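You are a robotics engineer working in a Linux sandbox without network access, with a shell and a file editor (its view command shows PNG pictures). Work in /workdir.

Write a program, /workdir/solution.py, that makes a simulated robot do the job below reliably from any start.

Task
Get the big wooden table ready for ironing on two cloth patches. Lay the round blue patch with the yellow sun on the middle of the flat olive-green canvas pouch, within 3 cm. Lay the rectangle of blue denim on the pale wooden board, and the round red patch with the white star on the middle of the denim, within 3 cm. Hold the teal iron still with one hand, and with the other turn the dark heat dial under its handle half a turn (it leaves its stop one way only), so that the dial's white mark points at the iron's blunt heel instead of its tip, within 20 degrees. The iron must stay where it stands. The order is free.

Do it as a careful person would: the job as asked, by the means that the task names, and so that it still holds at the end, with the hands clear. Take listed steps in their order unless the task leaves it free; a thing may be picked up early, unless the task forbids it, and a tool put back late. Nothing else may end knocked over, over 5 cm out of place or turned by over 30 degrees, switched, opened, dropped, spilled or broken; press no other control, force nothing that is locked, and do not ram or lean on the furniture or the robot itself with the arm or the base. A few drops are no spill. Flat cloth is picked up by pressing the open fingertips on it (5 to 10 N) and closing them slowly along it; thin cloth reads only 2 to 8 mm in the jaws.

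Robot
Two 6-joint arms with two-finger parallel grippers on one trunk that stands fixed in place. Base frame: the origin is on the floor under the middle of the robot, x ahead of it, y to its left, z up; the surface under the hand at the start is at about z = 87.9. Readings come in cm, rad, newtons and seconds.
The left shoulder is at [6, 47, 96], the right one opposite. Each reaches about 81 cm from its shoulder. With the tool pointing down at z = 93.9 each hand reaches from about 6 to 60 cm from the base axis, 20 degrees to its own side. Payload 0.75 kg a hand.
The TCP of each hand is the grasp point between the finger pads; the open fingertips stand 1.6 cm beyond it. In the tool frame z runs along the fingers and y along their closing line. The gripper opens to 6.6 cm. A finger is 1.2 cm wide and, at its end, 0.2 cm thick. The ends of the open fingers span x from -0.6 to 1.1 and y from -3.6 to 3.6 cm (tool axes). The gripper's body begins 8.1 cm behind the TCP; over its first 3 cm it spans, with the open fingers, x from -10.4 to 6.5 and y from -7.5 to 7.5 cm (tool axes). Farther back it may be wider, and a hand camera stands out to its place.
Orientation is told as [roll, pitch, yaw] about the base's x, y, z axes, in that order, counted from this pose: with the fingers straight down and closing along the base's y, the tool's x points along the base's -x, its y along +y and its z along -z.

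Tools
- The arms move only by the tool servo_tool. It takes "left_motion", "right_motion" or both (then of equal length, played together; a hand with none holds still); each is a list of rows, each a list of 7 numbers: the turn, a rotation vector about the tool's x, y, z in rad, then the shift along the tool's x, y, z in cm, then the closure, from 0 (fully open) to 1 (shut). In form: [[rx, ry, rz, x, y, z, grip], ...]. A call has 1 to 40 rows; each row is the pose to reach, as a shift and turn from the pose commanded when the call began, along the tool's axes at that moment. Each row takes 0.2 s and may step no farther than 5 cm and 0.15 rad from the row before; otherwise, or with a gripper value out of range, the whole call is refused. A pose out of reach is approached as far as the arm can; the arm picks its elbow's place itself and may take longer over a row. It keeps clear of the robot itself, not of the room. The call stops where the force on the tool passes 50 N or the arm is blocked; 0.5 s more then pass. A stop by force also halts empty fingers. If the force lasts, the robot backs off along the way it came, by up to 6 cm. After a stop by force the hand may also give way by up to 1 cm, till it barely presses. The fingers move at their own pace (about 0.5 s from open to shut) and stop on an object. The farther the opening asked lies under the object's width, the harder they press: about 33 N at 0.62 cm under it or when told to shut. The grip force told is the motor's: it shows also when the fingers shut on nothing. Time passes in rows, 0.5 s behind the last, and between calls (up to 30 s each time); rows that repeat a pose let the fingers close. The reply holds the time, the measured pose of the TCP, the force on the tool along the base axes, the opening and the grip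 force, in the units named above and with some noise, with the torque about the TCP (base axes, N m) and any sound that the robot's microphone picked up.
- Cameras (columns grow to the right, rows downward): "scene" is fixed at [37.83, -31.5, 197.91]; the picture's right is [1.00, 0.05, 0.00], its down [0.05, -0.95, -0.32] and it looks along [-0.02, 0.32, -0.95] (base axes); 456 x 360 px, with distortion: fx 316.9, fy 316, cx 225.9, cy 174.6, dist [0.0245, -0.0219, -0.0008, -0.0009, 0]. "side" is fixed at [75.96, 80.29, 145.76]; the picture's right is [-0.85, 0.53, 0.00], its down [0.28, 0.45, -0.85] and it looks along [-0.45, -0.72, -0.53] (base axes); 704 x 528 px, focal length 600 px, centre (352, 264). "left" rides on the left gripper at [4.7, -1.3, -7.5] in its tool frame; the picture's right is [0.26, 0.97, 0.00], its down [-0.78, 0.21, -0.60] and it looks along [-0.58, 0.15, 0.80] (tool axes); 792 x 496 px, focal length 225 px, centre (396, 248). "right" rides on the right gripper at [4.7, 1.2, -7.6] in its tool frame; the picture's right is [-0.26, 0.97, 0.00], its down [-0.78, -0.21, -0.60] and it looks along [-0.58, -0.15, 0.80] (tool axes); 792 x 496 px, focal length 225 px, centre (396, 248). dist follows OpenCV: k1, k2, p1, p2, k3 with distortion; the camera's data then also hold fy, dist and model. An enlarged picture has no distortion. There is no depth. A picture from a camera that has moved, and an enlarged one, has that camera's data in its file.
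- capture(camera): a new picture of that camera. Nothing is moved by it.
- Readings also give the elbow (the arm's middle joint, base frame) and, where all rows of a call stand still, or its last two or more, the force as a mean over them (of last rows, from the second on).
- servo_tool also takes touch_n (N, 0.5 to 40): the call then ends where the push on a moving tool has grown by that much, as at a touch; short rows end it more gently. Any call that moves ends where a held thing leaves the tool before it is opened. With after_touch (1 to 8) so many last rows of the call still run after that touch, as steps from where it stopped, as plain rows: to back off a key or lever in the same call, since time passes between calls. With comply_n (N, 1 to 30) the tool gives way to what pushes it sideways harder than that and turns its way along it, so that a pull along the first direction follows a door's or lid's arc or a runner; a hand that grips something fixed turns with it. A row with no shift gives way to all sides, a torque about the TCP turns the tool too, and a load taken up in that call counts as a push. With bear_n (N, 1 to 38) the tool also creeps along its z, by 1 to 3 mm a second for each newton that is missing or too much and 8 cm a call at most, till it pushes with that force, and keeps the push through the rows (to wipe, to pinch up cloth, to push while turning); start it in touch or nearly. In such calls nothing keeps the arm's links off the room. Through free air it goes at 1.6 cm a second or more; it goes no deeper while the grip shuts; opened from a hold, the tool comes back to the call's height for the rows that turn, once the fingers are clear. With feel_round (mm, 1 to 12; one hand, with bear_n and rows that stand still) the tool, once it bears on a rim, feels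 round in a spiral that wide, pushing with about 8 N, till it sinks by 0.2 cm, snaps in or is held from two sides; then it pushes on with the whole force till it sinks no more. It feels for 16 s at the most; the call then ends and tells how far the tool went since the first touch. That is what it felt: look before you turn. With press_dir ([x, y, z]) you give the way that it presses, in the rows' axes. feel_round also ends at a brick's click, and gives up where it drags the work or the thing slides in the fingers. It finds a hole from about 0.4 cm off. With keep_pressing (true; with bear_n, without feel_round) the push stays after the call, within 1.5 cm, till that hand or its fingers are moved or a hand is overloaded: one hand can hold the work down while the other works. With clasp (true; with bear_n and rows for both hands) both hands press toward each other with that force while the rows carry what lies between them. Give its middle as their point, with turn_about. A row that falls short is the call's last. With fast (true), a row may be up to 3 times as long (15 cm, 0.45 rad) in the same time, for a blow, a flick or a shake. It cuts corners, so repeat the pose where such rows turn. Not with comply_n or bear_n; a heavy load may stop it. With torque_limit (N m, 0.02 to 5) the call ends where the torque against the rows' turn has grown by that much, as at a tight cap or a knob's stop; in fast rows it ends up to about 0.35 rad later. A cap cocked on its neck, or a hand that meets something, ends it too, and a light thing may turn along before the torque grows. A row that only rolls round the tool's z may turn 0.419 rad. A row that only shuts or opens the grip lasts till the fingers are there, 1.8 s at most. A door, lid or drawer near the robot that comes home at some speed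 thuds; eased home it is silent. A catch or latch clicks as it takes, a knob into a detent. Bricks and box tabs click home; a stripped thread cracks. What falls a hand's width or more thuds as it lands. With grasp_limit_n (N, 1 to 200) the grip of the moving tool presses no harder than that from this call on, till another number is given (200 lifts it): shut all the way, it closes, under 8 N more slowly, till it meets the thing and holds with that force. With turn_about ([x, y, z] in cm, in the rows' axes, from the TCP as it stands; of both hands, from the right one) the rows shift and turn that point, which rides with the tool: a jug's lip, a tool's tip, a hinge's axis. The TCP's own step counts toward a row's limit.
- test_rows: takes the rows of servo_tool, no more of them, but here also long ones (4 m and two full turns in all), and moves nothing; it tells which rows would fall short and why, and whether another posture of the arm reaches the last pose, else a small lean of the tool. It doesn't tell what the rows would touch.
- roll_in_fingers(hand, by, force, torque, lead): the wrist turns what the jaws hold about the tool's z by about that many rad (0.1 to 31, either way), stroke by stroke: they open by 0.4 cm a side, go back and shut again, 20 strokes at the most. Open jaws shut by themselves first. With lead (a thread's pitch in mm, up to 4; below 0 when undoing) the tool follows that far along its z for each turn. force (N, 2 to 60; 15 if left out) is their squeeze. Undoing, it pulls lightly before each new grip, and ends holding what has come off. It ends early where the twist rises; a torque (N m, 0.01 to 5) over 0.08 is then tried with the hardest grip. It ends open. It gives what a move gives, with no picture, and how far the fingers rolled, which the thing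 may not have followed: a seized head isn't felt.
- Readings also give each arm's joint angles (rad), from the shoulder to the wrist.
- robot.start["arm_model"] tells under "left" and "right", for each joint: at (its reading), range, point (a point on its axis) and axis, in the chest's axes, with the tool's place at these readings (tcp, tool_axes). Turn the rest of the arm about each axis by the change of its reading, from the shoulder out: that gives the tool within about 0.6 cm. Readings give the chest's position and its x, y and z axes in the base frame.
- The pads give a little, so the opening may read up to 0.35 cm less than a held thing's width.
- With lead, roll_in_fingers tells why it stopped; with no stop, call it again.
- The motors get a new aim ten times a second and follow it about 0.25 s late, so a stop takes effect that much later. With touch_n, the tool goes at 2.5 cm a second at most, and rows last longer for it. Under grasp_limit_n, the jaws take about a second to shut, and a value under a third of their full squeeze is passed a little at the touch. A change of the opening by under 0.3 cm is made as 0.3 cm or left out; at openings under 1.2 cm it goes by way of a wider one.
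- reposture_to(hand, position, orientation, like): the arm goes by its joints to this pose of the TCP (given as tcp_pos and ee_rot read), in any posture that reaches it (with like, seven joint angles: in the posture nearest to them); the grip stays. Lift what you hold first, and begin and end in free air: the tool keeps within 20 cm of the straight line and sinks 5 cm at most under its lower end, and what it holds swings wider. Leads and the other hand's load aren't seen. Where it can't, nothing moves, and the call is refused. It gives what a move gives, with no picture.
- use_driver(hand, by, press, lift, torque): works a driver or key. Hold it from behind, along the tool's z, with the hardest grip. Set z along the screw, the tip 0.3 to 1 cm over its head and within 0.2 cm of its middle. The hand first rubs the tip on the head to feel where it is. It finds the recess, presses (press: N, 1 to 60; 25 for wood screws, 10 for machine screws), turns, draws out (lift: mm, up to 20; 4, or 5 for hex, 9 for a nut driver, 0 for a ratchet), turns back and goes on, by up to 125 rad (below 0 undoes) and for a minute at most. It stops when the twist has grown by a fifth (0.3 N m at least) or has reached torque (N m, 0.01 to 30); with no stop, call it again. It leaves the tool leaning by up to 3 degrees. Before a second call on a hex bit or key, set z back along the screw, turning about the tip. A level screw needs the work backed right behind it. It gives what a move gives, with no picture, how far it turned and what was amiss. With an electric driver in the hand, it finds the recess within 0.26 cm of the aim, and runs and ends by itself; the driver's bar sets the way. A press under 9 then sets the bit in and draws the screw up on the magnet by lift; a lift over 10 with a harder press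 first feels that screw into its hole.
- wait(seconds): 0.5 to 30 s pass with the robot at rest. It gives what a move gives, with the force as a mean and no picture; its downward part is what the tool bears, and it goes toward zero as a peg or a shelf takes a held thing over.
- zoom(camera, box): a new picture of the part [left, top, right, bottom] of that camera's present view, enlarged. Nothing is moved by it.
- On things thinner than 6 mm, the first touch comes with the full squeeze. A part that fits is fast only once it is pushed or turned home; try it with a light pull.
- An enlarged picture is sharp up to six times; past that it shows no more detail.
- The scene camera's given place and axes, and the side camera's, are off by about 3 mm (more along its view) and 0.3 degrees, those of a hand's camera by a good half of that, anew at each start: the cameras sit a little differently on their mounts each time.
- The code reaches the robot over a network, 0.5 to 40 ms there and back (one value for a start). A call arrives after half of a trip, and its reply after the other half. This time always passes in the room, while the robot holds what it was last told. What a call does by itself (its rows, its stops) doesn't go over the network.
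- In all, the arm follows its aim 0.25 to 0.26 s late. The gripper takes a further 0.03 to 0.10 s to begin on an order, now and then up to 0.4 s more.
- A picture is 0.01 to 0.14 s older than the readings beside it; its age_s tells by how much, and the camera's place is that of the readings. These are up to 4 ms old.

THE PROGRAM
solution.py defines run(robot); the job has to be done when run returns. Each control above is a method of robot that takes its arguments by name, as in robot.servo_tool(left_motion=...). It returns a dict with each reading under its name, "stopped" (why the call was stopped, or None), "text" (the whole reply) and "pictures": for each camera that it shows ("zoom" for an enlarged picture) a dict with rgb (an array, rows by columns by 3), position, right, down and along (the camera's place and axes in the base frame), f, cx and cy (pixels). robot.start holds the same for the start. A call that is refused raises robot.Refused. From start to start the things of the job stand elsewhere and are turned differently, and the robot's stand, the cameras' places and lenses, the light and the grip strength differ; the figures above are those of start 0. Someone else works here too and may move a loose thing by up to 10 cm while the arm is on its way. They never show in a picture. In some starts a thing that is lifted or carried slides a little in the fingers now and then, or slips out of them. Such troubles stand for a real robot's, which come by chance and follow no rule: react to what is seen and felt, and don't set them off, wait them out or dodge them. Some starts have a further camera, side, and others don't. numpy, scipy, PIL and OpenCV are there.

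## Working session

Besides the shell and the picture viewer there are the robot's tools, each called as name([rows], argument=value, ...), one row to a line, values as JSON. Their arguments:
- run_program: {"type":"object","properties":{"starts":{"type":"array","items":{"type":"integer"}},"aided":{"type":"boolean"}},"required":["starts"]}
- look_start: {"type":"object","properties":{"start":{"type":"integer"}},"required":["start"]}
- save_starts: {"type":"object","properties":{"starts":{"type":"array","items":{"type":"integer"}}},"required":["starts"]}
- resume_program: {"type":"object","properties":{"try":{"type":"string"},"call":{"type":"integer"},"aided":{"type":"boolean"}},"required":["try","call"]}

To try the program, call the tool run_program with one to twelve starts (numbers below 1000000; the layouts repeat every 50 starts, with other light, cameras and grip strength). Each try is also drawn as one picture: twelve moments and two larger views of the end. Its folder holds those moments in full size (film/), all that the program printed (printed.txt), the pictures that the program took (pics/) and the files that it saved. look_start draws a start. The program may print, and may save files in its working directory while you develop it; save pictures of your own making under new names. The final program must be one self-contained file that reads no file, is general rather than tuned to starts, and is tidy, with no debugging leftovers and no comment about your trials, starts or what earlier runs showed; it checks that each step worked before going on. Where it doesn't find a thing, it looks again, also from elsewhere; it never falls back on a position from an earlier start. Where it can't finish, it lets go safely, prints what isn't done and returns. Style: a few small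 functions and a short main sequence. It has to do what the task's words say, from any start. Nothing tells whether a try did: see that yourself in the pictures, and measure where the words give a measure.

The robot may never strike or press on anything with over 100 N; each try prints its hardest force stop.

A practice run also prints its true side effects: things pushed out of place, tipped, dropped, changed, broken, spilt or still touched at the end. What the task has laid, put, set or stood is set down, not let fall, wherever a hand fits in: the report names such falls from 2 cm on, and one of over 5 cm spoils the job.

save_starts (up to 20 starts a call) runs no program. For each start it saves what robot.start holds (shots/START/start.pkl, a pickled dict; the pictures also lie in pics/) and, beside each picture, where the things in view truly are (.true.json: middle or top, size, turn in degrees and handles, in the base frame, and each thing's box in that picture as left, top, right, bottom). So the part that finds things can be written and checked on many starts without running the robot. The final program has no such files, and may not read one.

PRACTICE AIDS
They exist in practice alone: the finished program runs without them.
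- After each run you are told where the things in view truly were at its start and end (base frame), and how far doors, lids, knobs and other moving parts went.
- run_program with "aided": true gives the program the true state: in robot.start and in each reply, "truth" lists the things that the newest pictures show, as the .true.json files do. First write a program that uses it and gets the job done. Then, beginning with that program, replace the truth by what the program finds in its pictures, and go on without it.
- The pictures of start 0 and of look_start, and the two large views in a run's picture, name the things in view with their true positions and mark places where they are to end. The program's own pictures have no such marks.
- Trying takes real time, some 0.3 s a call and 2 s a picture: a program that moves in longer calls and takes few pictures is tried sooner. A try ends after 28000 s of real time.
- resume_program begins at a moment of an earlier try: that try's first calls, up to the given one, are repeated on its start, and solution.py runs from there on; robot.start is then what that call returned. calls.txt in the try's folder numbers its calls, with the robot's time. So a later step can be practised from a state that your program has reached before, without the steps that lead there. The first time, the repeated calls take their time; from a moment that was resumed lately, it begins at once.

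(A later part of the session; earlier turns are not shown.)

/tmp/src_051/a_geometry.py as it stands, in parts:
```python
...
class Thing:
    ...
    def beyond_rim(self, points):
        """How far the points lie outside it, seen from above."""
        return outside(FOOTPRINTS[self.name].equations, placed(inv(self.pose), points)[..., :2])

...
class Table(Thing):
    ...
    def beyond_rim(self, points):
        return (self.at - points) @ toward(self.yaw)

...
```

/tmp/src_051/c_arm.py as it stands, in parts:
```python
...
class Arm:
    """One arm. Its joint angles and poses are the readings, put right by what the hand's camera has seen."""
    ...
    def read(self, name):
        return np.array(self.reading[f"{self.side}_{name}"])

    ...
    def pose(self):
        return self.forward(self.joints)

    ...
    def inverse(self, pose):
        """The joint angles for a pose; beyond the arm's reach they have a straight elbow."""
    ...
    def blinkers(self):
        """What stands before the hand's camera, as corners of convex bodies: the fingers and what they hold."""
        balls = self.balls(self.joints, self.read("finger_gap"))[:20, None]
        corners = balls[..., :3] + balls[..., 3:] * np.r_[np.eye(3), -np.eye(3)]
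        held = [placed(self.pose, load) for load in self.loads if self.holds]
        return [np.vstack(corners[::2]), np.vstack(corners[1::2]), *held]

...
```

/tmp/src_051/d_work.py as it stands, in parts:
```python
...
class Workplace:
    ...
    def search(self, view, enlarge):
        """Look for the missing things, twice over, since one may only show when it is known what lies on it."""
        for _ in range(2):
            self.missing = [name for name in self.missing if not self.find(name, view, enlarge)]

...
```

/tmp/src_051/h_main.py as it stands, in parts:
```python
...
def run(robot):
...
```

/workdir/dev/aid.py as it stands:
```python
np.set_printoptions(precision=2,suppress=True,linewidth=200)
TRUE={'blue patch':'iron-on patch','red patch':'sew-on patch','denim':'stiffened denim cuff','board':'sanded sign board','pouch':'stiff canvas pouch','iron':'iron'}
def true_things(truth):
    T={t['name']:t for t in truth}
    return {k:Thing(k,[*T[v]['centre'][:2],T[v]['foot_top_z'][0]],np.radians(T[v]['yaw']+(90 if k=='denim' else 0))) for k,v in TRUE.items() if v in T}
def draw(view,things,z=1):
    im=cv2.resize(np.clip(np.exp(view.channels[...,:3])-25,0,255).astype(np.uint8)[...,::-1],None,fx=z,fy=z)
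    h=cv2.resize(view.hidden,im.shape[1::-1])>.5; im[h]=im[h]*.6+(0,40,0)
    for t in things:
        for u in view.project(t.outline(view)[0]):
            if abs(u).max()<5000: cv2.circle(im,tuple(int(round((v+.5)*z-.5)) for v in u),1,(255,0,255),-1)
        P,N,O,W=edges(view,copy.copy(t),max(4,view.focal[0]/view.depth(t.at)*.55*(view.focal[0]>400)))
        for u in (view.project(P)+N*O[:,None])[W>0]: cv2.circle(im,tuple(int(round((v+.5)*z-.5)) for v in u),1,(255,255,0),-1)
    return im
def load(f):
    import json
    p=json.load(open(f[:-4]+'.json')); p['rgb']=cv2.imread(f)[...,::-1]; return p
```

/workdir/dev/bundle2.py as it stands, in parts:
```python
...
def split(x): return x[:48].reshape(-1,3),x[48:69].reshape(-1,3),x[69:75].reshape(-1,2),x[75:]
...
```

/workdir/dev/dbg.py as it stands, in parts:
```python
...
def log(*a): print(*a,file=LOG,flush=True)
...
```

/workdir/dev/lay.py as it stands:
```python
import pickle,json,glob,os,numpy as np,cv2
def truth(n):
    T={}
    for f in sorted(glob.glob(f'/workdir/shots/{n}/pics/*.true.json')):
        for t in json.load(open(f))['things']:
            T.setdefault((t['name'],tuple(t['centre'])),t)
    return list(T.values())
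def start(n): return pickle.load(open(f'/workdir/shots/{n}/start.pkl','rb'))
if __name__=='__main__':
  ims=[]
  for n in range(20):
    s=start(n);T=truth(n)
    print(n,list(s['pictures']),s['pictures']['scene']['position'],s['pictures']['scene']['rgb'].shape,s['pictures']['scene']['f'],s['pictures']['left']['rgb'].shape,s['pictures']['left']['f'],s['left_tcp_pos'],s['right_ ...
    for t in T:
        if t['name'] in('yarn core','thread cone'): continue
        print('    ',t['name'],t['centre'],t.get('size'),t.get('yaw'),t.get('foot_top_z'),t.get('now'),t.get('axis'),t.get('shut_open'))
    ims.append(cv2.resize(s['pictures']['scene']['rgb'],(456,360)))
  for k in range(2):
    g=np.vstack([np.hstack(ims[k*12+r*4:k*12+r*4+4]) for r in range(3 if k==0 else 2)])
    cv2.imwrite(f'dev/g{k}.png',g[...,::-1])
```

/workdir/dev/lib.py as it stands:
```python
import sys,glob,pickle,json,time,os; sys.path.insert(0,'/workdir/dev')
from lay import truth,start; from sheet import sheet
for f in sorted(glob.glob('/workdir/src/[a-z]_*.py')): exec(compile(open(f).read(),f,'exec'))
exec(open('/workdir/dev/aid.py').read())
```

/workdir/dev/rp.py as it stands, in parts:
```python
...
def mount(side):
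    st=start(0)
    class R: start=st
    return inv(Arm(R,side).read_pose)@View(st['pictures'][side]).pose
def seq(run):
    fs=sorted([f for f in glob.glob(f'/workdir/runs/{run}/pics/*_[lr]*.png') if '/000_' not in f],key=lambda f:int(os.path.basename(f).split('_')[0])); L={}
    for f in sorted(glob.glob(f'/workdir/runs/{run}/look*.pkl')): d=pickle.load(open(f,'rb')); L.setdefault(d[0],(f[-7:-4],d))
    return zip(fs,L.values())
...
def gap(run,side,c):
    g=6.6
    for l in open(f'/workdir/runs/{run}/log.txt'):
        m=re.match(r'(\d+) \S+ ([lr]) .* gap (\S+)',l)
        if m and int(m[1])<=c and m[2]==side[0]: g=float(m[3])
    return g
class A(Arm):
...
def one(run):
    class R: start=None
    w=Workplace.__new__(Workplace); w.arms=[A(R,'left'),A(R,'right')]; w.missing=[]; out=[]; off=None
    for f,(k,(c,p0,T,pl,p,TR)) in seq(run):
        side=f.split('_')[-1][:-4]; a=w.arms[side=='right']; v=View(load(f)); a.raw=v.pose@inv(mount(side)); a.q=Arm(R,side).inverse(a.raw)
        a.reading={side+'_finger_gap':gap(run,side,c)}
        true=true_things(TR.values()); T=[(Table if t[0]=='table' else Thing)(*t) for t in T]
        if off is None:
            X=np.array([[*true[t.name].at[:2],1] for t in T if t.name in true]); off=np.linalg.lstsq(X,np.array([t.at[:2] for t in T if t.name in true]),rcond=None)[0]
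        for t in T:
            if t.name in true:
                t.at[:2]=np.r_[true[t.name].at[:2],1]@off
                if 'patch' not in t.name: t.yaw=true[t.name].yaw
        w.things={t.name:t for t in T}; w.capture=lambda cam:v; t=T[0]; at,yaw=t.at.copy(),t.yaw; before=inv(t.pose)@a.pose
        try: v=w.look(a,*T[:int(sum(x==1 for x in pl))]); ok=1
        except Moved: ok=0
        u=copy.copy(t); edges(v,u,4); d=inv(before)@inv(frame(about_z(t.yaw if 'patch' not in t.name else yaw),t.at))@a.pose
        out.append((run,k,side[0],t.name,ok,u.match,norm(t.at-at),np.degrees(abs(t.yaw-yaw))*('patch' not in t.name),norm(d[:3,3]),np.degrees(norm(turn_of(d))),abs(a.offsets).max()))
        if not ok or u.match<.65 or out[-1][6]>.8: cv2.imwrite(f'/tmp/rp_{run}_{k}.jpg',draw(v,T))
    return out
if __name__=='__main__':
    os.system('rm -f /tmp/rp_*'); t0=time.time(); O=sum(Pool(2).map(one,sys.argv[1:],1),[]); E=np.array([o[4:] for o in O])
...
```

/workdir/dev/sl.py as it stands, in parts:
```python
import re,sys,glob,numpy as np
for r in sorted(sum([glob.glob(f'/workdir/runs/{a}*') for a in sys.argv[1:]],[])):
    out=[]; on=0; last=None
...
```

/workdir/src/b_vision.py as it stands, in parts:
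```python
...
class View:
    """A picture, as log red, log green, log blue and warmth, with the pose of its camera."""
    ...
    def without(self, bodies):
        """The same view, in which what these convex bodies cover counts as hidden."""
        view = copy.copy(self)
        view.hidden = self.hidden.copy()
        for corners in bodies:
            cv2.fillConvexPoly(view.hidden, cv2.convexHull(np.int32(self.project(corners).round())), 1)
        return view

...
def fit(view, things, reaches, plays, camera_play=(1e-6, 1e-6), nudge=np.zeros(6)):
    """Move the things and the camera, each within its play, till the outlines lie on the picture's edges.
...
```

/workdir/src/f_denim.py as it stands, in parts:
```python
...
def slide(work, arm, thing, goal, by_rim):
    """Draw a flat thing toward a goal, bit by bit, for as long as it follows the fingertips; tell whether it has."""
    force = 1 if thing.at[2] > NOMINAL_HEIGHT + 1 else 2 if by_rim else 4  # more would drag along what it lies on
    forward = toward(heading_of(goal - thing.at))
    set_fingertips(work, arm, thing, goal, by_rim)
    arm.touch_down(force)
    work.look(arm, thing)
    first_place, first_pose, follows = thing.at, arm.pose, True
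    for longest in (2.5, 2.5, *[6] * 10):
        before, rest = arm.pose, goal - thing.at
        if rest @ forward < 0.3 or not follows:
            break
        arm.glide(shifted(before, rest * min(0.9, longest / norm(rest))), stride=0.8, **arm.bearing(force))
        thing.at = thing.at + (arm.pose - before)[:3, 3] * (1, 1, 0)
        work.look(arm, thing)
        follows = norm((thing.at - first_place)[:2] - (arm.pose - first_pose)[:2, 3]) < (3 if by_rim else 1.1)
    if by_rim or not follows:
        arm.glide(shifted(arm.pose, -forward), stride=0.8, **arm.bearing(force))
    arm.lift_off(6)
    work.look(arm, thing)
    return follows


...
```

View /workdir/dev/v.png

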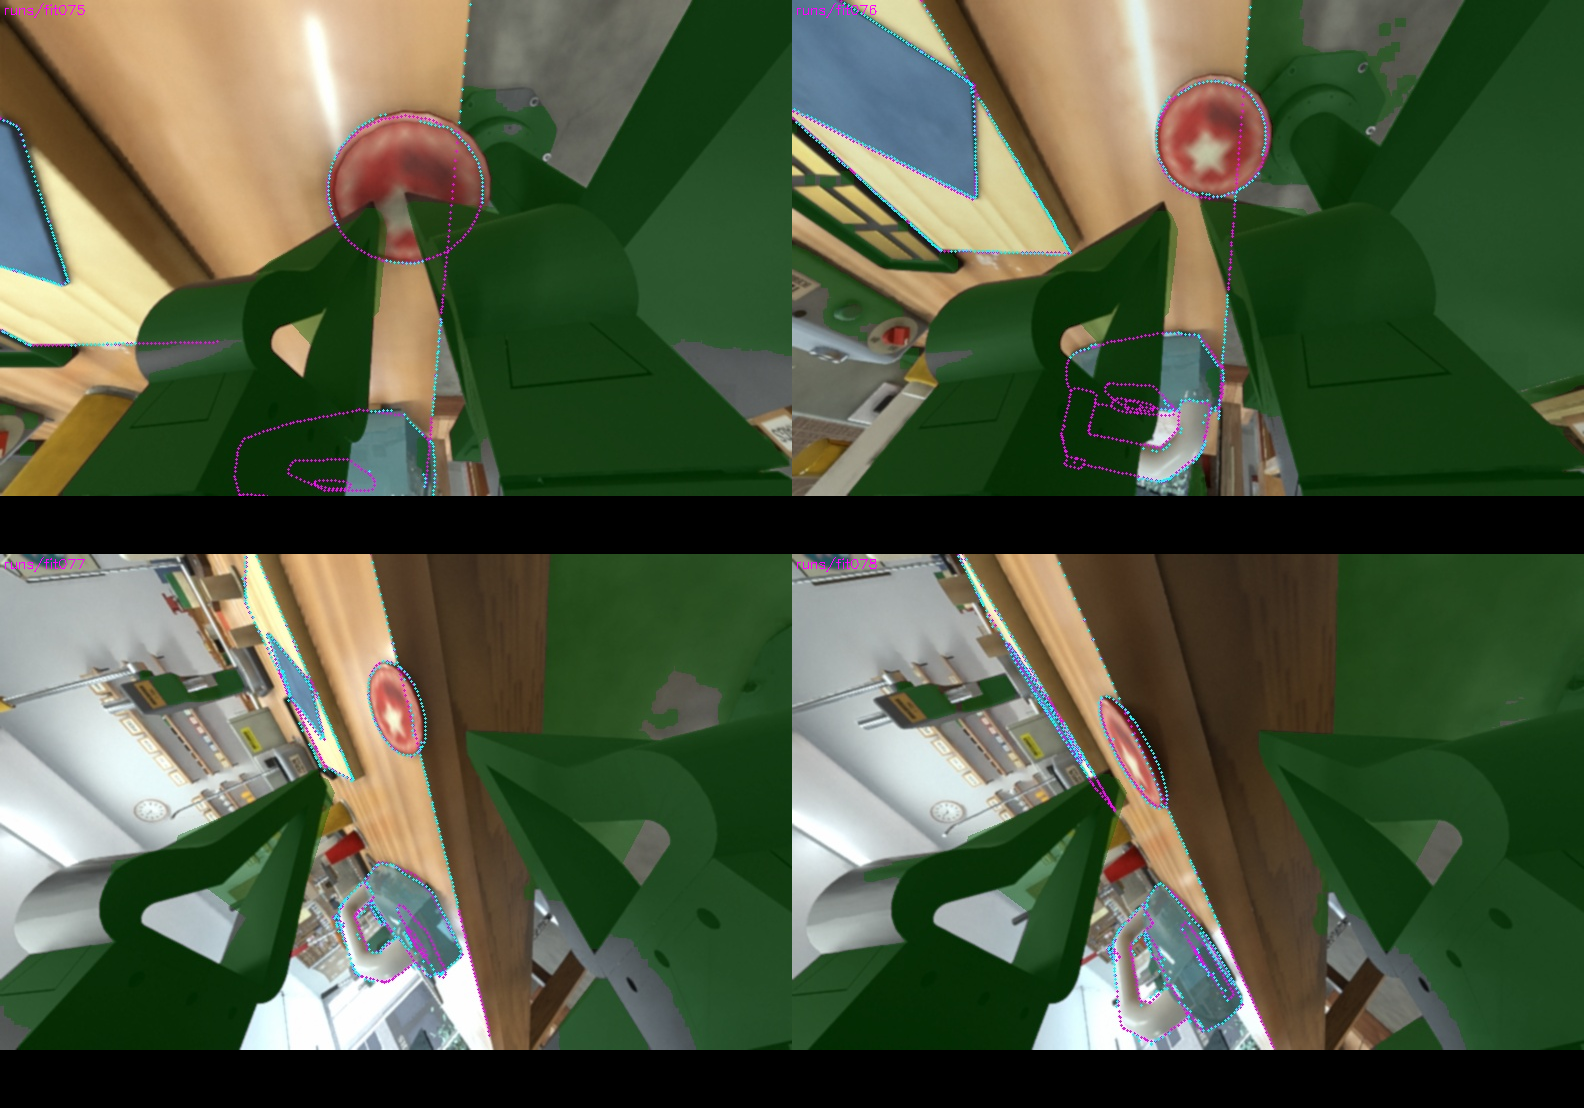

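```bash
cd /workdir/dev && cat > t21.py <<'E'
# insets in the looks round the scoop, stored table against fitted table, and the force at the end of the way in
from rp import *
import lib,rp
def one2(run):
    L=open(f'/workdir/runs/{run}/log.txt').read().split('\n'); S={d[0]:(f,k,d) for f,(k,d) in seq(run)}; out=[]
    calls=[(int(l.split()[0]),l,i) for i,l in enumerate(L) if re.match(r'\d+ ',l)]
    for n,(c,l,i) in enumerate(calls):
        if 'set_jaws<take_by_faces' in l and 'lift_off' in calls[n-1][1]:
            ks=[k for k in sorted(S) if k>=c-1][:3]; s=run[:3]+run[9:]+' '
            for k in ks:
                f,_,(c_,p0,T,pl,p,TR)=S[k]; side=f.split('_')[-1][:-4]
                class R: start=None
                a=A(R,side); v=View(load(f)); a.raw=v.pose@inv(mount(side)); a.q=Arm(R,side).inverse(a.raw); a.reading={side+'_finger_gap':gap(run,side,k)}
                v=v.without(a.blinkers()); v.pose=p
                T=[(Table if t[0]=='table' else Thing)(*t) for t in T]; T0=copy.deepcopy(T)
                fit(v,T,(20,12,7,4,4),pl); j=[t.name for t in T].index('table')
                s+=f'{T[0].name[:3]} {-T0[j].beyond_rim(T[0].at):.1f}/{-T[j].beyond_rim(T[0].at):.1f} '
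            m=[q for q in calls if q[0]>ks[-1]][:4]
            for c_,l_,i_ in m:
                if 'settle' in l_: s+=' | '+re.search(r'faces (\d+)',l_)[1]+' '+re.search(r'F (\[.*?\])',l_)[1].replace(' ','')+' '+L[i_+1].split('[')[1].split()[0]
            out.append(s)
    return out
if __name__=='__main__':
    R=[os.path.basename(d) for a in sys.argv[1:] for d in sorted(glob.glob(f'/workdir/runs/{a}*'))]
    for o in Pool(2).map(one2,R,1): print(*o,sep='\n')
E
OMP_NUM_THREADS=1 python3 t21.py 051 052
```

```text
05112 den 1.3/1.3 den 1.3/1.4 den 1.4/1.5  | 7 [3.8,11.9,-6.8] 0.1 | 8 [1.4,-1.2,-9.2] -0.1
05112 red 1.4/1.6 red 1.6/1.7 red 1.8/1.8  | 6 [-5.6,-8.6,4.4] 0. | 5 [0.0,-2.5,-10.0] -0. | 2 [1.5,-1.8,-10.0] 0.
05113 den 1.7/2.0 den 2.0/2.1 den 1.9/2.2  | 7 [1.0,12.7,-8.0] -0. | 2 [2.2,12.0,-7.0] 0. | 8 [3.8,-0.4,-12.6] -0.1 | 2 [-2.2,-10.5,-0.8] -0.1
05113 red 1.5/1.9 red 1.7/1.9 red 1.9/1.9  | 6 [-5.2,10.0,-3.7] -0. | 6 [0.1,-0.7,-11.8] 0.1 | 2 [0.2,-6.4,-3.2] 0.1
05114 den 1.4/1.3 den 1.7/1.5 den 1.7/1.6  | 7 [-0.1,15.3,-6.2] -0.1 | 8 [0.4,-2.2,-10.0] -0.1
05114 red 1.3/1.4 red 1.3/1.5 red 1.5/1.5  | 6 [-2.2,-13.1,3.4] -0. | 5 [0.8,-1.8,-10.5] 0.1 | 2 [1.0,13.9,-6.6] 0.
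05115 den 1.4/1.4 den 1.8/1.6 den 2.1/1.8  | 7 [0.4,9.2,-3.6] -0.1 | 9 [-0.5,0.0,-9.1] 0.1 | 2 [5.2,10.3,-5.0] 0.
05115 red 1.2/1.2 red 1.4/1.3 red 1.6/1.4  | 6 [-4.7,-8.5,4.6] -0.1 | 5 [0.7,-0.2,-9.2] -0.1 | 2 [0.3,6.1,-7.6] 0.
05117 den 1.6/1.4 den 1.8/1.5 den 1.9/1.6  | 7 [0.6,15.1,-8.3] 0. | 7 [0.9,-2.3,-11.0] 0.1 | 2 [1.8,-2.6,-10.8] 0.
05117 red 1.3/1.3 red 1.3/1.3 red 1.6/1.3  | 6 [-4.8,-13.5,3.5] -0.1 | 5 [1.2,-2.6,-9.9] 0. | 2 [0.3,-0.4,-9.1] -0.
05118 den 1.4/1.4 den 1.6/1.6 den 1.8/1.8  | 7 [-0.2,11.5,-7.6] -0. | 9 [0.9,2.4,-9.8] 0.
05118 red 1.0/1.1 red 1.2/1.2 red 1.4/1.2  | 7 [-3.0,-13.4,3.5] 0. | 5 [0.8,0.5,-9.9] 0.
05119 den 1.3/1.3 den 1.3/1.4 den 1.5/1.5  | 7 [0.7,8.9,-4.0] -0. | 2 [-5.7,-10.2,4.5] 0. | 6 [0.0,-2.8,-10.9] -0. | 2 [3.7,7.7,-6.8] -0.
05119 red 1.0/1.2 red 1.1/1.3 red 1.5/1.4  | 7 [-4.1,-12.7,5.1] -0.1 | 5 [0.3,-1.6,-9.5] -0. | 2 [-0.7,-2.5,-9.3] 0.1
05120 den 1.3/1.4 den 1.5/1.5 den 1.8/1.6  | 7 [0.7,11.6,-6.5] 0.1 | 9 [2.3,-1.9,-10.3] -0.2 | 2 [-2.7,-8.2,-3.6] 0.1 | 2 [1.6,3.1,6.6] 0.
05120 red 1.2/1.3 red 1.5/1.5 red 1.7/1.5  | 6 [-5.8,-12.2,4.2] -0.1 | 5 [-1.7,-2.6,-10.7] -0.1 | 2 [-2.4,-2.7,-13.3] -0.1 | 2 [-3.8,-5.1,-15.0] -0.1
05121 den 1.4/1.4 den 1.5/1.6 den 1.6/1.7  | 7 [4.7,12.8,-8.4] 0.1 | 9 [0.1,-1.7,-12.1] -0.2 | 2 [-8.2,-11.0,0.0] 0.1
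05121 red 1.4/1.8 red 1.6/1.7 red 1.8/1.7  | 6 [-7.8,-10.1,4.7] -0.1 | 2 [-1.6,-4.1,-9.5] -0. | 2 [-1.8,-3.5,-10.4] 0.1 | 5 [0.3,-1.9,-11.0] -0.1
05122 den 1.3/1.4 den 1.7/1.6 den 1.9/1.7  | 7 [-4.8,-7.8,5.1] 0. | 8 [1.5,-0.3,-8.9] -0. | 2 [-0.5,-0.3,-9.3] -0.
05122 red 1.6/1.7 red 1.5/1.7 red 1.8/1.7  | 6 [-3.7,-10.0,3.7] -0.1 | 2 [1.4,3.8,2.4] 0.1 | 2 [-1.3,-11.0,2.3] 0.1 | 5 [-0.2,-0.9,-7.8] -0.2
05123 den 1.1/1.1 den 1.3/1.3 den 1.4/1.3  | 7 [-2.9,-9.2,4.3] 0.1 | 2 [4.4,8.3,-5.5] -0.1 | 2 [-2.6,-1.1,-10.3] -0.1 | 6 [1.3,0.5,-11.8] 0.1
05123 red 1.5/1.2 red 1.5/1.5 red 1.7/1.5  | 6 [-2.4,-8.8,4.9] -0.1 | 5 [0.0,-2.1,-9.9] -0.1 | 2 [-0.6,-0.4,-9.7] 0.
05125 den 1.3/1.2 den 1.8/1.3 den 1.8/1.6  | 7 [1.3,11.4,-5.9] 0.1 | 9 [2.7,-0.8,-10.9] -0.3 | 2 [-5.3,-5.0,-3.4] 0.1
05125 red 1.3/1.3 red 1.5/1.4 red 1.8/1.4  | 6 [-3.9,-5.5,-3.9] -0.2 | 2 [-6.0,2.8,-9.5] -0.1 | 5 [0.5,-2.5,-8.9] 0.1 | 2 [-1.9,-8.9,3.1] 0.2
0520 den 1.6/1.8 den 1.9/1.8 den 2.0/1.9  | 7 [-2.5,-8.9,-3.9] -1.3 | 3 [-1.7,-9.0,-5.4] -1.3 | 3 [-1.9,-8.9,-4.9] -1.3
0520 red 0.8/0.8 red 0.9/0.8 red 1.0/0.7  | 7 [-1.3,0.2,-7.5] -0. | 2 [0.0,-13.4,3.8] 0. | 2 [0.6,11.7,-3.4] -0. | 5 [-0.7,-1.0,-8.0] -0.1
05213 den 1.5/1.9 den 1.9/1.9 den 1.9/2.0  | 7 [-0.4,11.5,-9.6] 0. | 9 [-0.1,1.4,-12.6] -0.2 | 2 [-3.9,-9.2,-1.0] 0.1 | 2 [0.1,-6.3,1.8] 0.
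05213 red 1.5/1.7 red 1.7/1.9 red 1.9/1.9  | 6 [-2.7,14.1,-7.2] -0. | 5 [-0.1,-0.3,-11.9] 0.
05218 den 1.3/1.4 den 1.6/1.5 den 1.8/1.7  | 7 [-0.1,10.4,-8.1] 0.1 | 9 [1.1,0.0,-10.3] -0.
05218 red 1.4/1.5 red 1.6/1.6 red 1.8/1.6  | 6 [-4.3,-13.2,5.2] 0. | 5 [-0.3,-0.9,-8.4] -0.1 | 2 [1.5,15.5,-6.6] -0.1
05219 den 1.2/1.2 den 1.3/1.4 den 1.5/1.5  | 7 [0.4,9.1,-6.2] 0. | 6 [-0.1,-3.1,-10.8] 0.
05219 red 1.2/1.4 red 1.3/1.5 red 1.6/1.5  | 6 [-4.4,-13.3,4.5] -0.1 | 2 [0.5,4.3,5.9] 0.1 | 5 [1.8,-1.0,-9.4] 0.1 | 2 [1.1,2.7,-7.3] -0.
05224 den 1.3/1.7 den 1.5/1.7 den 1.7/1.7  | 7 [1.8,7.3,-9.3] -0.1 | 2 [-0.8,-1.7,-7.5] -0. | 7 [2.0,2.1,-11.2] 0.1 | 2 [4.1,7.7,-4.1] -0.1
05224 red 1.2/1.3 red 1.3/1.4 red 1.6/1.4  | 6 [-4.7,-8.9,4.8] -0. | 5 [1.3,-1.3,-9.7] 0.1 | 2 [2.2,-0.6,-9.1] -0.1 | 2 [2.8,12.4,-6.7] 0.1
05225 den 1.3/1.2 den 1.8/1.3 den 1.8/1.5  | 7 [1.2,9.7,-4.4] 0. | 9 [1.5,-1.9,-10.8] -0.1
05225 red 1.5/1.3 red 1.5/1.4 red 1.8/1.4  | 6 [-3.5,-10.4,3.0] 0. | 2 [-2.4,-12.2,2.6] 0.1 | 5 [1.6,-1.8,-9.3] -0.2 | 2 [1.4,14.9,-4.3] 0.1
05226 den 1.3/1.4 den 1.5/1.5 den 1.8/1.6  | 7 [-1.2,12.2,-7.5] 0.1 | 6 [2.2,-2.8,-9.0] -0. | 2 [0.3,-13.1,1.1] 0.1
05226 red 1.4/1.4 red 1.7/1.8 red 2.0/1.9  | 6 [-5.9,-16.2,5.9] -0.2 | 5 [-2.6,-1.8,-13.2] -0.2 | 2 [-4.7,3.1,-17.4] -0.2 | 2 [-7.4,8.3,-18.3] -0.3
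05228 den 1.3/1.3 den 1.7/1.5 den 1.9/1.5  | 7 [-5.5,11.0,-5.5] -0. | 6 [1.8,0.9,-10.8] 0.1 | 2 [1.3,0.9,5.5] -0.1
05228 red 2.0/2.0 red 1.9/2.0 red 2.2/2.1  | 6 [-1.9,-3.1,4.6] 0. | 6 [0.8,-0.3,-8.9] 0.3 | 2 [3.5,14.1,-6.2] -0.1 | 2 [-1.1,-3.8,-3.7] -0.1
0523 den 1.3/1.2 den 1.4/1.3 den 1.4/1.5  | 7 [3.1,10.3,-6.9] -0.1 | 8 [0.8,-1.6,-8.8] -0.1
0523 red 2.0/2.3 red 2.4/2.4 red 2.7/2.4  | 6 [-16.1,-14.0,9.1] -0.3 | 2 [-20.6,-18.9,9.8] -0.3 | 2 [-25.8,-19.7,15.0] -0.3 | 6 [-10.0,4.2,-23.5] -0.3
0523 red 1.5/1.5 red 1.6/1.6 red 2.0/1.6  | 6 [-8.8,-10.9,4.9] -0.1 | 5 [-1.4,-1.5,-8.8] -0.
05257 den 1.2/1.2 den 1.7/1.3 den 1.9/1.5  | 7 [1.8,12.6,-7.1] -0. | 9 [1.7,-0.9,-10.0] 0.
05257 red 1.3/1.3 red 1.5/1.4 red 1.7/1.5  | 6 [-5.5,-13.3,3.4] -0.1 | 2 [-0.9,3.5,3.9] 0.1 | 2 [-1.6,-11.3,0.8] 0. | 5 [1.8,-0.4,-9.5] -0.2
05271 den 1.4/1.3 den 1.6/1.5 den 1.6/1.6  | 7 [4.9,13.1,-7.9] -0.1 | 2 [0.6,-1.0,-7.2] 0. | 9 [0.5,-0.6,-11.4] -0.1 | 2 [-6.5,-9.9,-0.2] 0.
05271 red 1.3/1.9 red 1.7/1.8 red 2.0/1.8  | 7 [-22.9,-16.0,12.0] -0.4 | 2 [-29.7,-25.6,17.5] -0.3 | 2 [-36.2,-27.7,17.7] -0.3 | 5 [-12.5,4.3,-31.5] -0.3
05273 den 1.2/1.3 den 1.5/1.4 den 1.7/1.5  | 7 [-9.4,1.9,-2.7] -0.2 | 6 [-0.7,-0.4,-11.5] 0.1
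05273 red 0.4/0.3 red 1.6/1.6 red 1.9/1.6  | 6 [-7.4,-11.8,6.0] -0.1 | 2 [-3.7,10.9,-0.5] -0.2 | 2 [-4.8,-0.9,-11.1] -0.1 | 6 [-4.5,0.4,-14.9] -0.1
```

```bash
cd /workdir && W=200 dev/lg 052_start0 | awk '/^16[0-9] /{p=1} p' | head -120 | cut -c1-190
```

```text
164 293.1 r set_jaws 1 [-0. 0. -0. 0.8] [21.96,-65.66,115.03] gap 1.5 0.0 
165 302.3 r travel 40 [17.4 25.1 17.8 0.8] [29.2,-36.45,96.83] gap 1.5 0.1 
166 303.4 r travel 3 [-0.3 0.2 0.2 0.8] [28.99,-36.0,96.46] gap 1.5 0.1  err [ 0.1 -0.1 -0.6] [ 16 19 5 -26 -8 15]
 look 56 [0.2 0.5 0.4] [0.1 0.6 0.7] denim m1.00 s0.74 at [ 27.8 -37.2] 81 d0.4 true [27.9,-36.7,88.1] yaw 171.0 |tab 0.7 0.5 |iro 0.7 0.3 |boa 1.0 0.4 |red 0.9 1.0
168 305.8 r glide 6 [0.6 0.6 4.3 0.8] [28.5,-36.78,92.37] gap 1.5 0.1  err [-0. 0.1 0.2] [ 1 -1 -7 1 13 -2]
169 306.7 r glide 2 [ 0.1 -0. 0.2 0.8] [28.61,-36.91,92.08] gap 1.5 0.1  err [ 0.1 -0.1 -0.1] [-5 0 2 1 -7 -2]
 look 57 [ 0.1 0. -0.1] [-0. 0.1 0.1] denim m0.12 s0.49 at [ 26.9 -37. ] 81 d0.9 true [31.4,-45.7,88.1] yaw 172.0 |tab 0.8 0.5 |iro 0.9 0.2 |boa 1.0 0.4 |red 1.0 1.0
 look 58 [-0. -0.3 -0.1] [ 1. 1.4 -0.2] denim m0.01 s0.65 at [ 28.1 -37.2] 81 d0.3 true [31.4,-45.7,88.1] yaw 172.0 |tab 0.7 0.5 |iro 0.9 0.2 |boa 1.0 0.4 |red 1.0 1.0
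SETBACK the denim is not where it was
171 310.5 r glide 10 [ 0.1 -0.4 -8. 0.8] [28.51,-36.93,99.27] gap 1.5 0.0  err [-0.1 0. 0.2] [ 3 -7 0 0 1 2] err [-0.1 -0.2 -0.3] [-33 11 0 29 6 -24]
SURVEY 0.8 25.8 38.0 178 
182 325.8 r set_jaws 1 [ 0. 0. -0. 0.8] [21.86,-64.91,115.78] gap 1.5 0.0 
183 335.0 r travel 40 [ 8.9 20.3 19. 0.8] [32.17,-46.37,96.55] gap 1.5 0.1 
184 336.1 r travel 3 [-0.3 0.1 0.2 0.8] [32.12,-46.05,96.16] gap 1.5 0.0  err [-0.1 -0.3 -0.5] [ 4 14 4 -24 0 12]
 look 66 [-0. -0.2 0. ] [-0.1 -0.3 -0.1] denim m1.00 s0.75 at [ 31.4 -46.2] 82 d0.5 true [31.4,-45.7,88.1] yaw 172.0 |tab 0.8 0.4 |iro 0.8 0.4 |boa 0.8 0.3 |red 0.9 1.0
186 338.4 r glide 6 [-0.4 0.2 4. 0.8] [32.01,-45.79,92.2] gap 1.5 0.1  err [0.1 0.1 0.1] [ 3 -4 0 -1 -1 6]
 look 67 [-0. 0. -0.2] [-0. -0.1 0.2] denim m1.00 s0.70 at [ 31.4 -46.2] 82 d0.0 true [31.4,-45.7,88.1] yaw 172.0 |tab 0.8 0.4 |iro 0.9 0.2 |boa 0.8 0.3 |red 0.9 1.0
188 340.2 r glide 3 [-0. 0. 2. 0.8] [32.02,-45.77,90.04] gap 1.5 0.0  err [-0. 0.1 -0.2] [ 0 6 0 4 -2 -4]
189 341.2 r glide 2 [ 0.2 -0.1 -0.9 0.8] [31.86,-45.95,90.1] gap 1.5 0.0  err [-0.2 -0.1 -0.2] [ 0 3 2 -3 2 0]
190 342.1 r glide 2 [-0.2 -0.6 -0.4 0.8] [32.23,-45.82,90.57] gap 1.5 0.0  err [0.2 0.1 0.3] [ 0 -7 -4 3 0 0]
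191 344.6 r touch_down 10 [-0. 0.1 0.6 0.8] [32.7,-45.78,89.83] gap 1.54 1.0 
 look 68 [ 0. -0. -0.1] [ 0. -0.3 -0.1] denim m1.00 s0.67 at [ 31.4 -46.2] 82 d0.0 true [31.4,-45.7,88.1] yaw 172.0 |tab 0.8 0.3 |iro 0.9 0.2 |boa 0.6 0.4 |red 0.9 1.0
193 346.8 r glide 5 [1.9 2.2 0.3 0.8] [31.0,-47.19,89.83] gap 1.43 0.1  err [ 0. 0.5 -0. ] [13 5 -4 8 4 4]
 look 69 [-0. -0. 0.] [0. 0.1 0. ] denim m1.00 s0.67 at [ 29.9 -47.5] 82 d0.1 true [29.9,-47.0,88.1] yaw 172.0 |tab 0.8 0.3 |iro 0.9 0.2 |boa 0.6 0.2 |red 1.0 1.0
195 349.0 r glide 5 [ 1.9 1.8 -0. 0.8] [29.22,-49.14,89.84] gap 1.45 0.1  err [-0.1 -0.1 0. ] [-4 -3 2 1 0 -3]
 look 70 [-0. -0.1 -0. ] [0. 0.2 0.1] denim m1.00 s0.66 at [ 28.2 -49.5] 83 d0.0 true [28.2,-48.9,88.1] yaw 173.0 |tab 0.8 0.4 |iro 0.9 0.2 |boa 0.6 0.2 |red 1.0 1.0
197 352.0 r glide 9 [ 4.6 4.1 -0.1 0.8] [25.13,-53.87,89.82] gap 1.45 0.0  err [-0. -0.1 -0. ] [-3 3 -1 -1 1 0]
 look 71 [ 0. -0. 0.] [ 0.1 0.2 -0. ] denim m0.94 s0.48 at [ 24.4 -53.9] 82 d0.3 true [24.4,-53.4,88.1] yaw 172.0 |tab 0.6 0.7 |iro 0.9 0.1 |boa 0.6 0.2 |red 1.0 1.0
199 353.8 r glide 3 [ 1. 1. -0. 0.8] [24.23,-54.84,89.83] gap 1.43 0.1  err [ 0. -0. -0.] [-2 -1 2 2 -6 -3]
 look 72 [ 0. -0. 0.] [ 0.1 -0.1 -0. ] denim m1.00 s0.44 at [ 23.5 -55. ] 82 d0.1 true [23.6,-54.3,88.1] yaw 172.0 |tab 0.9 0.6 |iro 0.9 0.1 |boa 0.6 0.1 |red 1.0 1.0
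201 355.9 r lift_off 5 [ 0.5 -1. -6.7 0.8] [24.49,-55.45,95.93] gap 1.5 0.0  err [-0.5 -0.2 -0.2] [ -7 -7 7 -15 12 0]
 look 73 [0.1 0.1 0.1] [-0.1 0.3 0. ] denim m0.97 s0.56 at [ 23.4 -54.9] 82 d0.1 true [23.4,-54.5,88.1] yaw 172.0 |tab 0.6 0.5 |iro 0.8 0.2 |boa 0.8 0.4 |red 1.0 1.0
203 358.3 r set_jaws 1 [-0. 0. 0. 0.] [24.48,-55.46,95.94] gap 6.6 0.1 
204 367.4 r travel 40 [3.1 6.2 0.8 0. ] [18.59,-58.57,93.84] gap 6.6 0.1 
205 375.9 r travel 40 [-0. -5.1 -1.9 0. ] [14.3,-61.54,94.57] gap 6.6 0.0 
206 377.2 r travel 4 [-0. 0.2 0.2 0. ] [14.31,-61.64,94.37] gap 6.6 0.1  err [-0. -0.3 -0. ] [ -2 14 -11 2 3 -9]
 look 74 [ 0. -0.1 0. ] [-0.5 0.2 -0.3] denim m1.00 s1.00 at [ 23.8 -54.3] 83 d0.7 true [23.4,-54.5,88.1] yaw 172.0 |tab 0.4 1.0 |iro 0.6 0.3 |boa 0.8 0.9 |red 1.0 1.0
208 380.1 r glide 9 [-0.9 3.5 6.7 0. ] [16.16,-58.89,87.76] gap 6.6 0.1  err [-0. 0.2 -0. ] [-1 -1 6 -1 0 -1]
209 381.0 r glide 2 [ 0.6 0.3 -0.5 0. ] [16.25,-59.26,87.74] gap 6.6 0.1  err [ 0.1 -0.2 -0. ] [ 3 4 -5 1 -1 -1]
 look 75 [-0. 0. -0.1] [0.4 0.4 0.1] denim m0.96 s1.00 at [ 23.9 -54. ] 83 d0.4 true [23.4,-54.5,88.1] yaw 172.0 |tab 0.2 1.0 |iro 0.5 0.2 |boa 0.9 0.8 |red 0.6 0.5
211 383.0 r glide 7 [-0.5 -3.6 4.6 0. ] [19.0,-56.4,87.81] gap 6.6 0.1  err [-1.3 -0.9 -0.1] [-63 22 -30 -59 26 -6]
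212 383.7 r glide 3 [ 0.2 -1. 1.2 0. ] [19.02,-56.4,87.82] gap 6.6 0.0  err [-1.3 -0.9 -0.1] [-63 22 -30 -57 26 -7]
213 384.4 r glide 3 [ 0.2 -0.9 1.2 0. ] [19.02,-56.4,87.82] gap 6.6 0.1  err [-1.3 -0.9 -0.1] [-63 22 -30 -57 26 -7]
SETBACK the right hand did not get where it was sent
214 386.9 r glide 10 [-0. 0.3 -7.5 0. ] [14.65,-60.25,91.8] gap 6.6 0.0  err [-0. -0.1 0. ] [ 0 0 -2 0 1 0] err [ 0.2 0.2 -0.4] [ 30 8 6 -22 4 21]
231 414.8 l travel 39 [ 22.1 -36.6 3.3 0. ] [30.96,22.52,111.65] gap 6.6 0.1  err [-0. -0.5 -0.5] [-19 17 -5 12 0 -20]
 look 89 [-0.2 0.2 0.2] [-0.2 0.4 -0.5] table m1.00 s0.55 at [26.9 0. ] -5 d0.2 true - |iro 0.6 0.7 |pou 1.0 0.5 |boa 1.0 0.2 |red 0.9 1.0 |blu 0.9 0.5 err [-0.2 -0.2 -0.2] [ 5 -7 13 -5 -2 5
240 435.2 r travel 38 [23.9 35.5 0.8 0. ] [31.1,-22.68,111.03] gap 6.6 0.1  err [-0.3 0.3 -0.9] [ 25 14 11 -24 0 14]
 look 96 [-0.2 0.7 -0.4] [0.2 0.3 0.8] table m0.94 s0.58 at [27.2 -0. ] -5 d0.0 true - |boa 1.0 0.8 |den 0.9 0.8 |red 0.8 0.9 err [-0.3 0.2 -0.2] [ -5 -12 17 1 -5 -1]
SURVEY 0.8 37.6 47.9 178 
244 445.9 r set_jaws 1 [-0. 0. -0. 0.] [21.21,-64.33,115.99] gap 6.6 0.1 
245 454.8 r travel 40 [ 7.4 -3.1 18.6 0. ] [14.86,-62.87,97.14] gap 6.6 0.0 
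246 458.5 r travel 16 [-1.5 0.1 2.3 0. ] [14.48,-61.24,94.99] gap 6.6 0.1  err [-0. -0.2 0.2] [-12 7 -4 9 9 -19]
 look 98 [ 0. -0.1 0.5] [-0.5 -0.2 -0.1] denim m1.00 s1.00 at [ 23.9 -54.2] 83 d0.5 true [23.4,-54.5,88.1] yaw 172.0 |tab 0.5 1.0 |iro 0.5 0.3 |boa 0.8 1.0 |red 1.0 1.0
248 461.2 r glide 9 [-0.4 4.4 6.4 0. ] [16.2,-59.17,87.72] gap 6.6 0.1  err [-0. -0. -0.] [ 0 1 -1 -1 0 1]
 look 99 [-0. -0. -0.1] [ 0.4 0.3 -0. ] denim m0.97 s1.00 at [ 24.1 -53.8] 82 d0.5 true [23.4,-54.5,88.1] yaw 172.0 |tab 0.1 1.0 |iro 0.7 0.2 |boa 0.9 0.8 |red 0.6 0.6
250 463.2 r glide 7 [ 0.1 -3.4 4.3 0. ] [19.14,-56.52,87.8] gap 6.6 0.1  err [-1.2 -1.1 -0. ] [-64 23 -32 -51 27 -13]
251 464.0 r glide 3 [-0. -0.9 1.3 0. ] [19.29,-56.46,87.78] gap 6.6 0.1  err [-1.1 -1. -0. ] [-55 23 -32 -48 25 -10]
252 464.7 r glide 3 [-0. -0.9 1.2 0. ] [19.29,-56.46,87.78] gap 6.6 0.0  err [-1.1 -1. -0. ] [-55 23 -32 -48 25 -10]
SETBACK the right hand did not get where it was sent
253 467.2 r glide 10 [-0. 0.3 -7.5 0. ] [14.72,-60.21,91.74] gap 6.6 0.0  err [-0.2 0.1 0. ] [-2 2 -2 -8 5 -6] err [ 0.2 -0.1 -0.3] [ 17 13 -1 -16 4 14]
270 494.8 l travel 39 [ 22.5 -36.2 1.8 0. ] [31.12,22.62,111.17] gap 6.6 0.0  err [-0.1 -0.4 -0.9] [-19 17 8 17 -3 -17]
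 look 113 [-0. 0. 0.] [-0.1 -0.1 0. ] table m0.99 s0.53 at [26.9 0. ] -6 d0.3 true - |iro 0.6 0.7 |pou 1.0 0.5 |boa 1.0 0.1 |red 0.9 1.0 |blu 1.0 0.5 err [-0.2 -0.2 -0.2] [ 2 -10 15 -4 -4 0]
279 515.2 r travel 38 [23.8 35.6 0.9 0. ] [31.45,-23.27,110.72] gap 6.6 0.0  err [-0.1 0.2 -1.2] [ 18 19 18 -22 -2 15]
 look 120 [ 0. 0. -0.5] [-0. 0.3 0.4] table m0.93 s0.57 at [27.2 -0. ] -5 d0.1 true - |boa 1.0 0.8 |den 0.8 0.8 |red 0.7 1.0 err [-0.2 0.2 -0.2] [-4 -9 13 5 -2 -4]
SURVEY 0.8 37.4 47.7 178 
283 525.9 r set_jaws 1 [0. 0. 0. 0.] [21.22,-64.3,116.14] gap 6.6 0.0 
284 534.8 r travel 40 [ 7.5 -2.9 18.6 0. ] [14.9,-62.6,97.08] gap 6.6 0.0 
285 538.5 r travel 16 [-1.5 0.1 2.3 0. ] [14.59,-60.91,94.9] gap 6.6 0.0  err [ 0. -0.1 0. ] [-11 7 0 9 4 -20]
 look 122 [0. 0.1 0.5] [-0.5 -0.2 -0.4] denim m1.00 s1.00 at [ 23.9 -54.2] 82 d0.3 true [23.4,-54.5,88.1] yaw 172.0 |tab 0.4 1.0 |iro 0.6 0.4 |boa 0.8 1.0 |red 1.0 1.0
287 541.3 r glide 9 [-0.1 4.5 6. 0. ] [16.31,-59.25,87.79] gap 6.6 0.1  err [ 0.1 -0.1 0.1] [ 0 0 0 4 1 -1]
 look 123 [-0. -0. -0.1] [0.4 0.3 0.1] denim m0.96 s1.00 at [ 24.1 -53.7] 82 d0.5 true [23.4,-54.5,88.1] yaw 172.0 |tab 0.1 1.0 |iro 0.6 0.2 |boa 0.9 0.8 |red 0.6 0.6
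289 543.5 r glide 7 [ 0. -3.3 4.4 0. ] [19.49,-56.2,87.82] gap 6.6 0.1  err [-0.9 -0.8 -0. ] [-50 13 -22 -42 19 -10]
290 544.4 r glide 3 [ 0. -0.7 1. 0. ] [19.59,-56.15,87.86] gap 6.6 0.0  err [-0.8 -0.7 -0. ] [-41 13 -22 -38 17 -8]
291 545.3 r glide 3 [ 0. -0.6 0.9 0. ] [19.6,-56.15,87.87] gap 6.6 0.1  err [-0.8 -0.7 -0. ] [-41 13 -22 -38 17 -8]
292 546.2 r glide 2 [ 0.1 0.6 -0.7 0. ] [19.14,-56.61,87.93] gap 6.6 0.1  err [ 0. -0. 0.1] [ 2 -8 -1 -1 2 5]
293 548.3 r glide 8 [-0.1 -5.5 -4. 0. ] [19.01,-56.76,94.35] gap 6.6 0.1  err [-0.1 -0.2 -0.2] [ -8 13 0 -2 -4 -13]
294 549.2 r glide 2 [-0.1 -0.4 0.2 0. ] [19.15,-56.65,94.58] gap 6.6 0.1  err [ 0. -0. 0.] [ 2 -1 0 0 -2 -1]
295 553.1 r set_jaws 8 [0. 0. 0. 0.8] [19.24,-56.56,94.67] gap 1.22 0.0 
296 553.9 r set_jaws 1 [-0. 0. 0. 1.] [19.27,-56.56,94.71] gap 0.23 33.3 
297 555.2 r glide 4 [ 0.1 -2.8 -2.1 1. ] [19.25,-56.65,98.07] gap 0.18 32.9  err [-0. 0. -0.1] [ 0 7 1 -1 0 -3]
298 561.5 r glide 28 [ -2.9 -22.6 33.3 1. ] [47.51,-28.54,96.65] gap 0.23 32.8  err [ 0. -0.8 -1.3] [-10 17 7 -26 -1 7]
 look 124 [-0.2 -0.6 -0.1] [ 0.2 -0.7 0.1] board m1.00 s0.32 at [ 47.5 -22.4] 80 d2.5 true [47.7,-22.1,88.9] yaw -100.0 |tab 1.0 0.2 |iro 0.6 0.4 |red 0.9 0.7
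300 563.7 r glide 5 [ 3.1 -1.4 1.5 1. ] [49.08,-25.32,96.61] gap 0.21 33.2  err [ 0. 0.1 -0.1] [ 2 7 -11 -2 8 0]
301 567.2 r set_jaws 12 [-0. 0. 0. 0.] [49.0,-25.29,96.55] gap 6.6 0.1 
302 568.5 r glide 4 [-0.3 3.1 0.9 0. ] [49.57,-26.08,93.75] gap 6.6 0.1  err [ 0.2 0. -0.2] [ 0 4 -2 -2 -10 3]
303 569.5 r glide 2 [-0.3 -1.9 -1.2 0. ] [49.31,-26.21,93.88] gap 6.6 0.0  err [-0.1 -0. -0.1] [ 0 0 5 -1 -1 -4]
304 573.4 r glide 40 [3.7 3.3 0.4 0. ] [50.24,-25.78,93.87] gap 6.6 0.2 
SETBACK the right arm was stopped: it fell short
305 575.1 r glide 10 [-0. 0.2 -7.3 0. ] [50.7,-28.45,97.61] gap 6.6 0.0  err [-1.2 2.2 -1. ] [ 44 -55 126 15 -112 -47] err [-1.1 0.3 0.6] [-71 -41 11 52 2 -52]
SURVEY 0.8 3.4 17.3 178 
316 596.4 r set_jaws 1 [0. 0. 0. 0.9] [20.55,-64.13,116.68] gap 0.39 0.1 
317 605.2 r travel 40 [17.8 42.8 15.4 0.9] [41.33,-23.89,99.36] gap 0.39 0.1 
318 607.1 r travel 7 [-3.5 1.2 1.3 0.9] [39.92,-20.5,97.81] gap 0.39 0.1  err [-0.1 0.3 -0.8] [ 13 14 4 -15 -10 12]
 look 132 [-0.1 -0.2 -0.1] [-0.3 0.1 -0.3] denim m0.99 s0.79 at [ 46.3 -20.1] -4 d0.4 true [46.4,-19.6,90.1] yaw -94.0 |tab 0.9 0.3 |iro 0.7 0.2 |boa 0.6 0.4
320 609.5 r glide 6 [0.5 0.5 4.6 0.9] [39.94,-20.81,93.6] gap 0.39 0.0  err [-0.1 0.2 0. ] [ 0 6 -10 7 11 1]
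 look 133 [ 0. 0.1 -0.1] [ 0.1 -0.2 -0. ] denim m0.98 s0.74 at [ 46.3 -20. ] -4 d0.1 true [46.4,-19.6,90.1] yaw -94.0 |tab 1.0 0.3 |iro 1.0 0.1 |boa 0.6 0.4
322 611.3 r glide 3 [ 0.3 -0.1 1.2 0.9] [40.0,-21.08,92.44] gap 0.39 0.1  err [ 0. -0.1 0. ] [-1 -3 4 -4 -3 0]
323 613.4 r sink_to 8 [-0. 0. 0.2 0.9] [39.99,-21.08,92.2] gap 0.39 0.1 
324 615.5 r sink_to 8 [-0. 0. 0.2 0.9] [40.0,-21.1,91.97] gap 0.39 0.0 
325 617.6 r sink_to 8 [-0. 0. 0.2 0.9] [40.02,-21.07,91.82] gap 0.39 0.1 
326 620.8 r set_jaws 10 [ 0. -0. -0. 0.] [40.06,-21.04,91.83] gap 6.6 0.1 
327 622.3 r lift_off 5 [ 0.2 -0.2 -7.5 0. ] [40.16,-21.05,97.86] gap 6.6 0.0  err [-0. -0. -0.1] [ 2 -1 4 -4 -4 3] err [-0.1 -0.8 -0.5] [-69 26 -4 55 3 -61]
SURVEY 0.8 2.7 17.6 178 
337 637.6 r set_jaws 1 [ 0. -0. -0. 0.9] [21.59,-65.0,115.79] gap 0.3 0.1 
338 646.4 r travel 40 [18.4 43.8 16.4 0.9] [42.26,-22.71,98.67] gap 0.3 0.0 
339 648.1 r travel 6 [-2.8 0.9 0.9 0.9] [41.2,-20.06,97.67] gap 0.3 0.0  err [ 0.5 -0.3 -1.1] [ 8 27 -1 -43 -4 12]
 look 140 [-0. -0.1 0. ] [ 0.3 0.1 -0. ] denim m0.97 s0.75 at [ 47. -19.8] -2 d0.4 true [47.1,-19.3,90.1] yaw -93.0 |tab 1.0 0.3 |iro 0.7 0.2 |boa 0.8 0.4
341 650.3 r glide 5 [-0.1 1. 4.4 0.9] [40.46,-20.07,93.62] gap 0.3 0.0  err [-0.2 0.1 -0.1] [1 2 0 5 6 0]
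342 651.2 r glide 2 [ 0.2 -0.3 -1.1 0.9] [40.7,-20.22,93.51] gap 0.3 0.2  err [-0.1 -0.1 -0.3] [ 0 2 4 0 -3 -4]
343 652.1 r glide 2 [-0.2 -0.4 -1.2 0.9] [40.82,-20.2,94.08] gap 0.3 0.1  err [ 0.1 -0.1 0.3] [ 0 -6 0 -3 0 2]
 look 141 [-0. -0.1 0. ] [-0.1 -0.2 -0. ] denim m1.00 s0.73 at [ 47. -19.9] -2 d0.1 true [47.1,-19.3,90.1] yaw -93.0 |tab 1.0 0.4 |iro 1.0 0.1 |boa 0.6 0.4 |red 0.0 0.1
345 654.0 r glide 3 [-0. 0.7 3.6 0.9] [40.61,-20.13,92.36] gap 0.3 0.0  err [-0. -0. 0.] [-1 -3 4 3 -5 4]
346 656.1 r sink_to 8 [-0. 0. 0.2 0.9] [40.55,-20.07,92.16] gap 0.3 0.1 
347 658.3 r sink_to 8 [-0. 0. 0.2 0.9] [40.63,-20.04,91.97] gap 0.3 0.0 
348 660.4 r sink_to 8 [-0. 0. 0.2 0.9] [40.66,-20.14,91.78] gap 0.3 0.1 
349 662.5 r sink_to 8 [-0. 0. 0.1 0.9] [40.65,-20.11,91.7] gap 0.3 0.0 
350 665.6 r set_jaws 10 [0. 0. 0. 0.] [40.63,-20.14,91.7] gap 6.6 0.1 
351 667.1 r lift_off 5 [ 0.1 -0.2 -7.6 0. ] [40.65,-20.1,97.49] gap 6.6 0.1  err [-0.1 -0.1 -0.3] [ 0 1 6 0 -2 2] err [-0.5 -0.9 -0.6] [-79 19 4 48 1 -61]
SURVEY 0.8 0.1 19.4 178 
```

```bash
cd /workdir && grep -n -e "^21[0-3]" -e "^29[6-9]" -e "^30[0-6]" runs/052_start0/calls.txt | cut -c1-400; grep "board m" runs/052_start0/log.txt | sed -e 's/.*\(fit\|look\) \([0-9]*\).*true/\2/' | cut -c1-40 | tr '\n' ';'; ls runs/052_start0/film; cat runs/052_start0/pics/$(ls runs/052_start0/pics | grep right.json | tail -1) | head -c 600
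```

```text
210:210 381.0 s capture
211:211 383.0 s servo_tool
212:212 383.7 s servo_tool
213:213 384.4 s servo_tool
296:296 553.9 s servo_tool
297:297 555.2 s servo_tool
298:298 561.5 s servo_tool
299:299 561.5 s capture
300:300 563.7 s servo_tool
301:301 567.2 s servo_tool
302:302 568.5 s servo_tool
303:303 569.5 s servo_tool
304:304 573.4 s servo_tool
305:305 575.1 s servo_tool
306:306 584.0 s servo_tool
3 [45.9, -24.2, 88.9] yaw -96.0 tilt 0 ;43 [45.9, -24.2, 88.9] yaw -96.0 tilt 0 ;52 [45.9, -24.2, 88.9] yaw -96.0 tilt 0 ;61 [45.9, -24.2, 88.9] yaw -96.0 tilt 0 ;78 [45.9, -24.2, 88.9] yaw -96.0 tilt 0 ;102 [45.9, -24.2, 88.9] yaw -96.0 tilt 0;124 [47.7, -22.1, 88.9] yaw -100.0 tilt ;127 [49.7, -18.8, 88.9] yaw -101.0 tilt ;128 [49.7, -18.8, 88.9] yaw -101.0 tilt ;136 [49.7, -18.8, 88.9] yaw -101.0 tilt ;144 [49.7, -18.8, 88.9] yaw -101.0 tilt ;173 [49.7, -18.8, 88.9] yaw -101.0 tilt ;00_0s.png
01_57s.png
02_98s.png
03_138s.png
04_191s.png
05_262s.png
06_338s.png
07_455s.png
08_591s.png
09_667s.png
10_752s.png
11_817s.png
{"position": [40.02, -18.39, 98.41], "right": [-0.3421, 0.4934, -0.7997], "down": [0.0375, 0.8576, 0.513], "along": [0.9389, 0.1455, -0.3119], "f": 224.7, "cx": 396.0, "cy": 248.0, "age_s": 0.089}
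```

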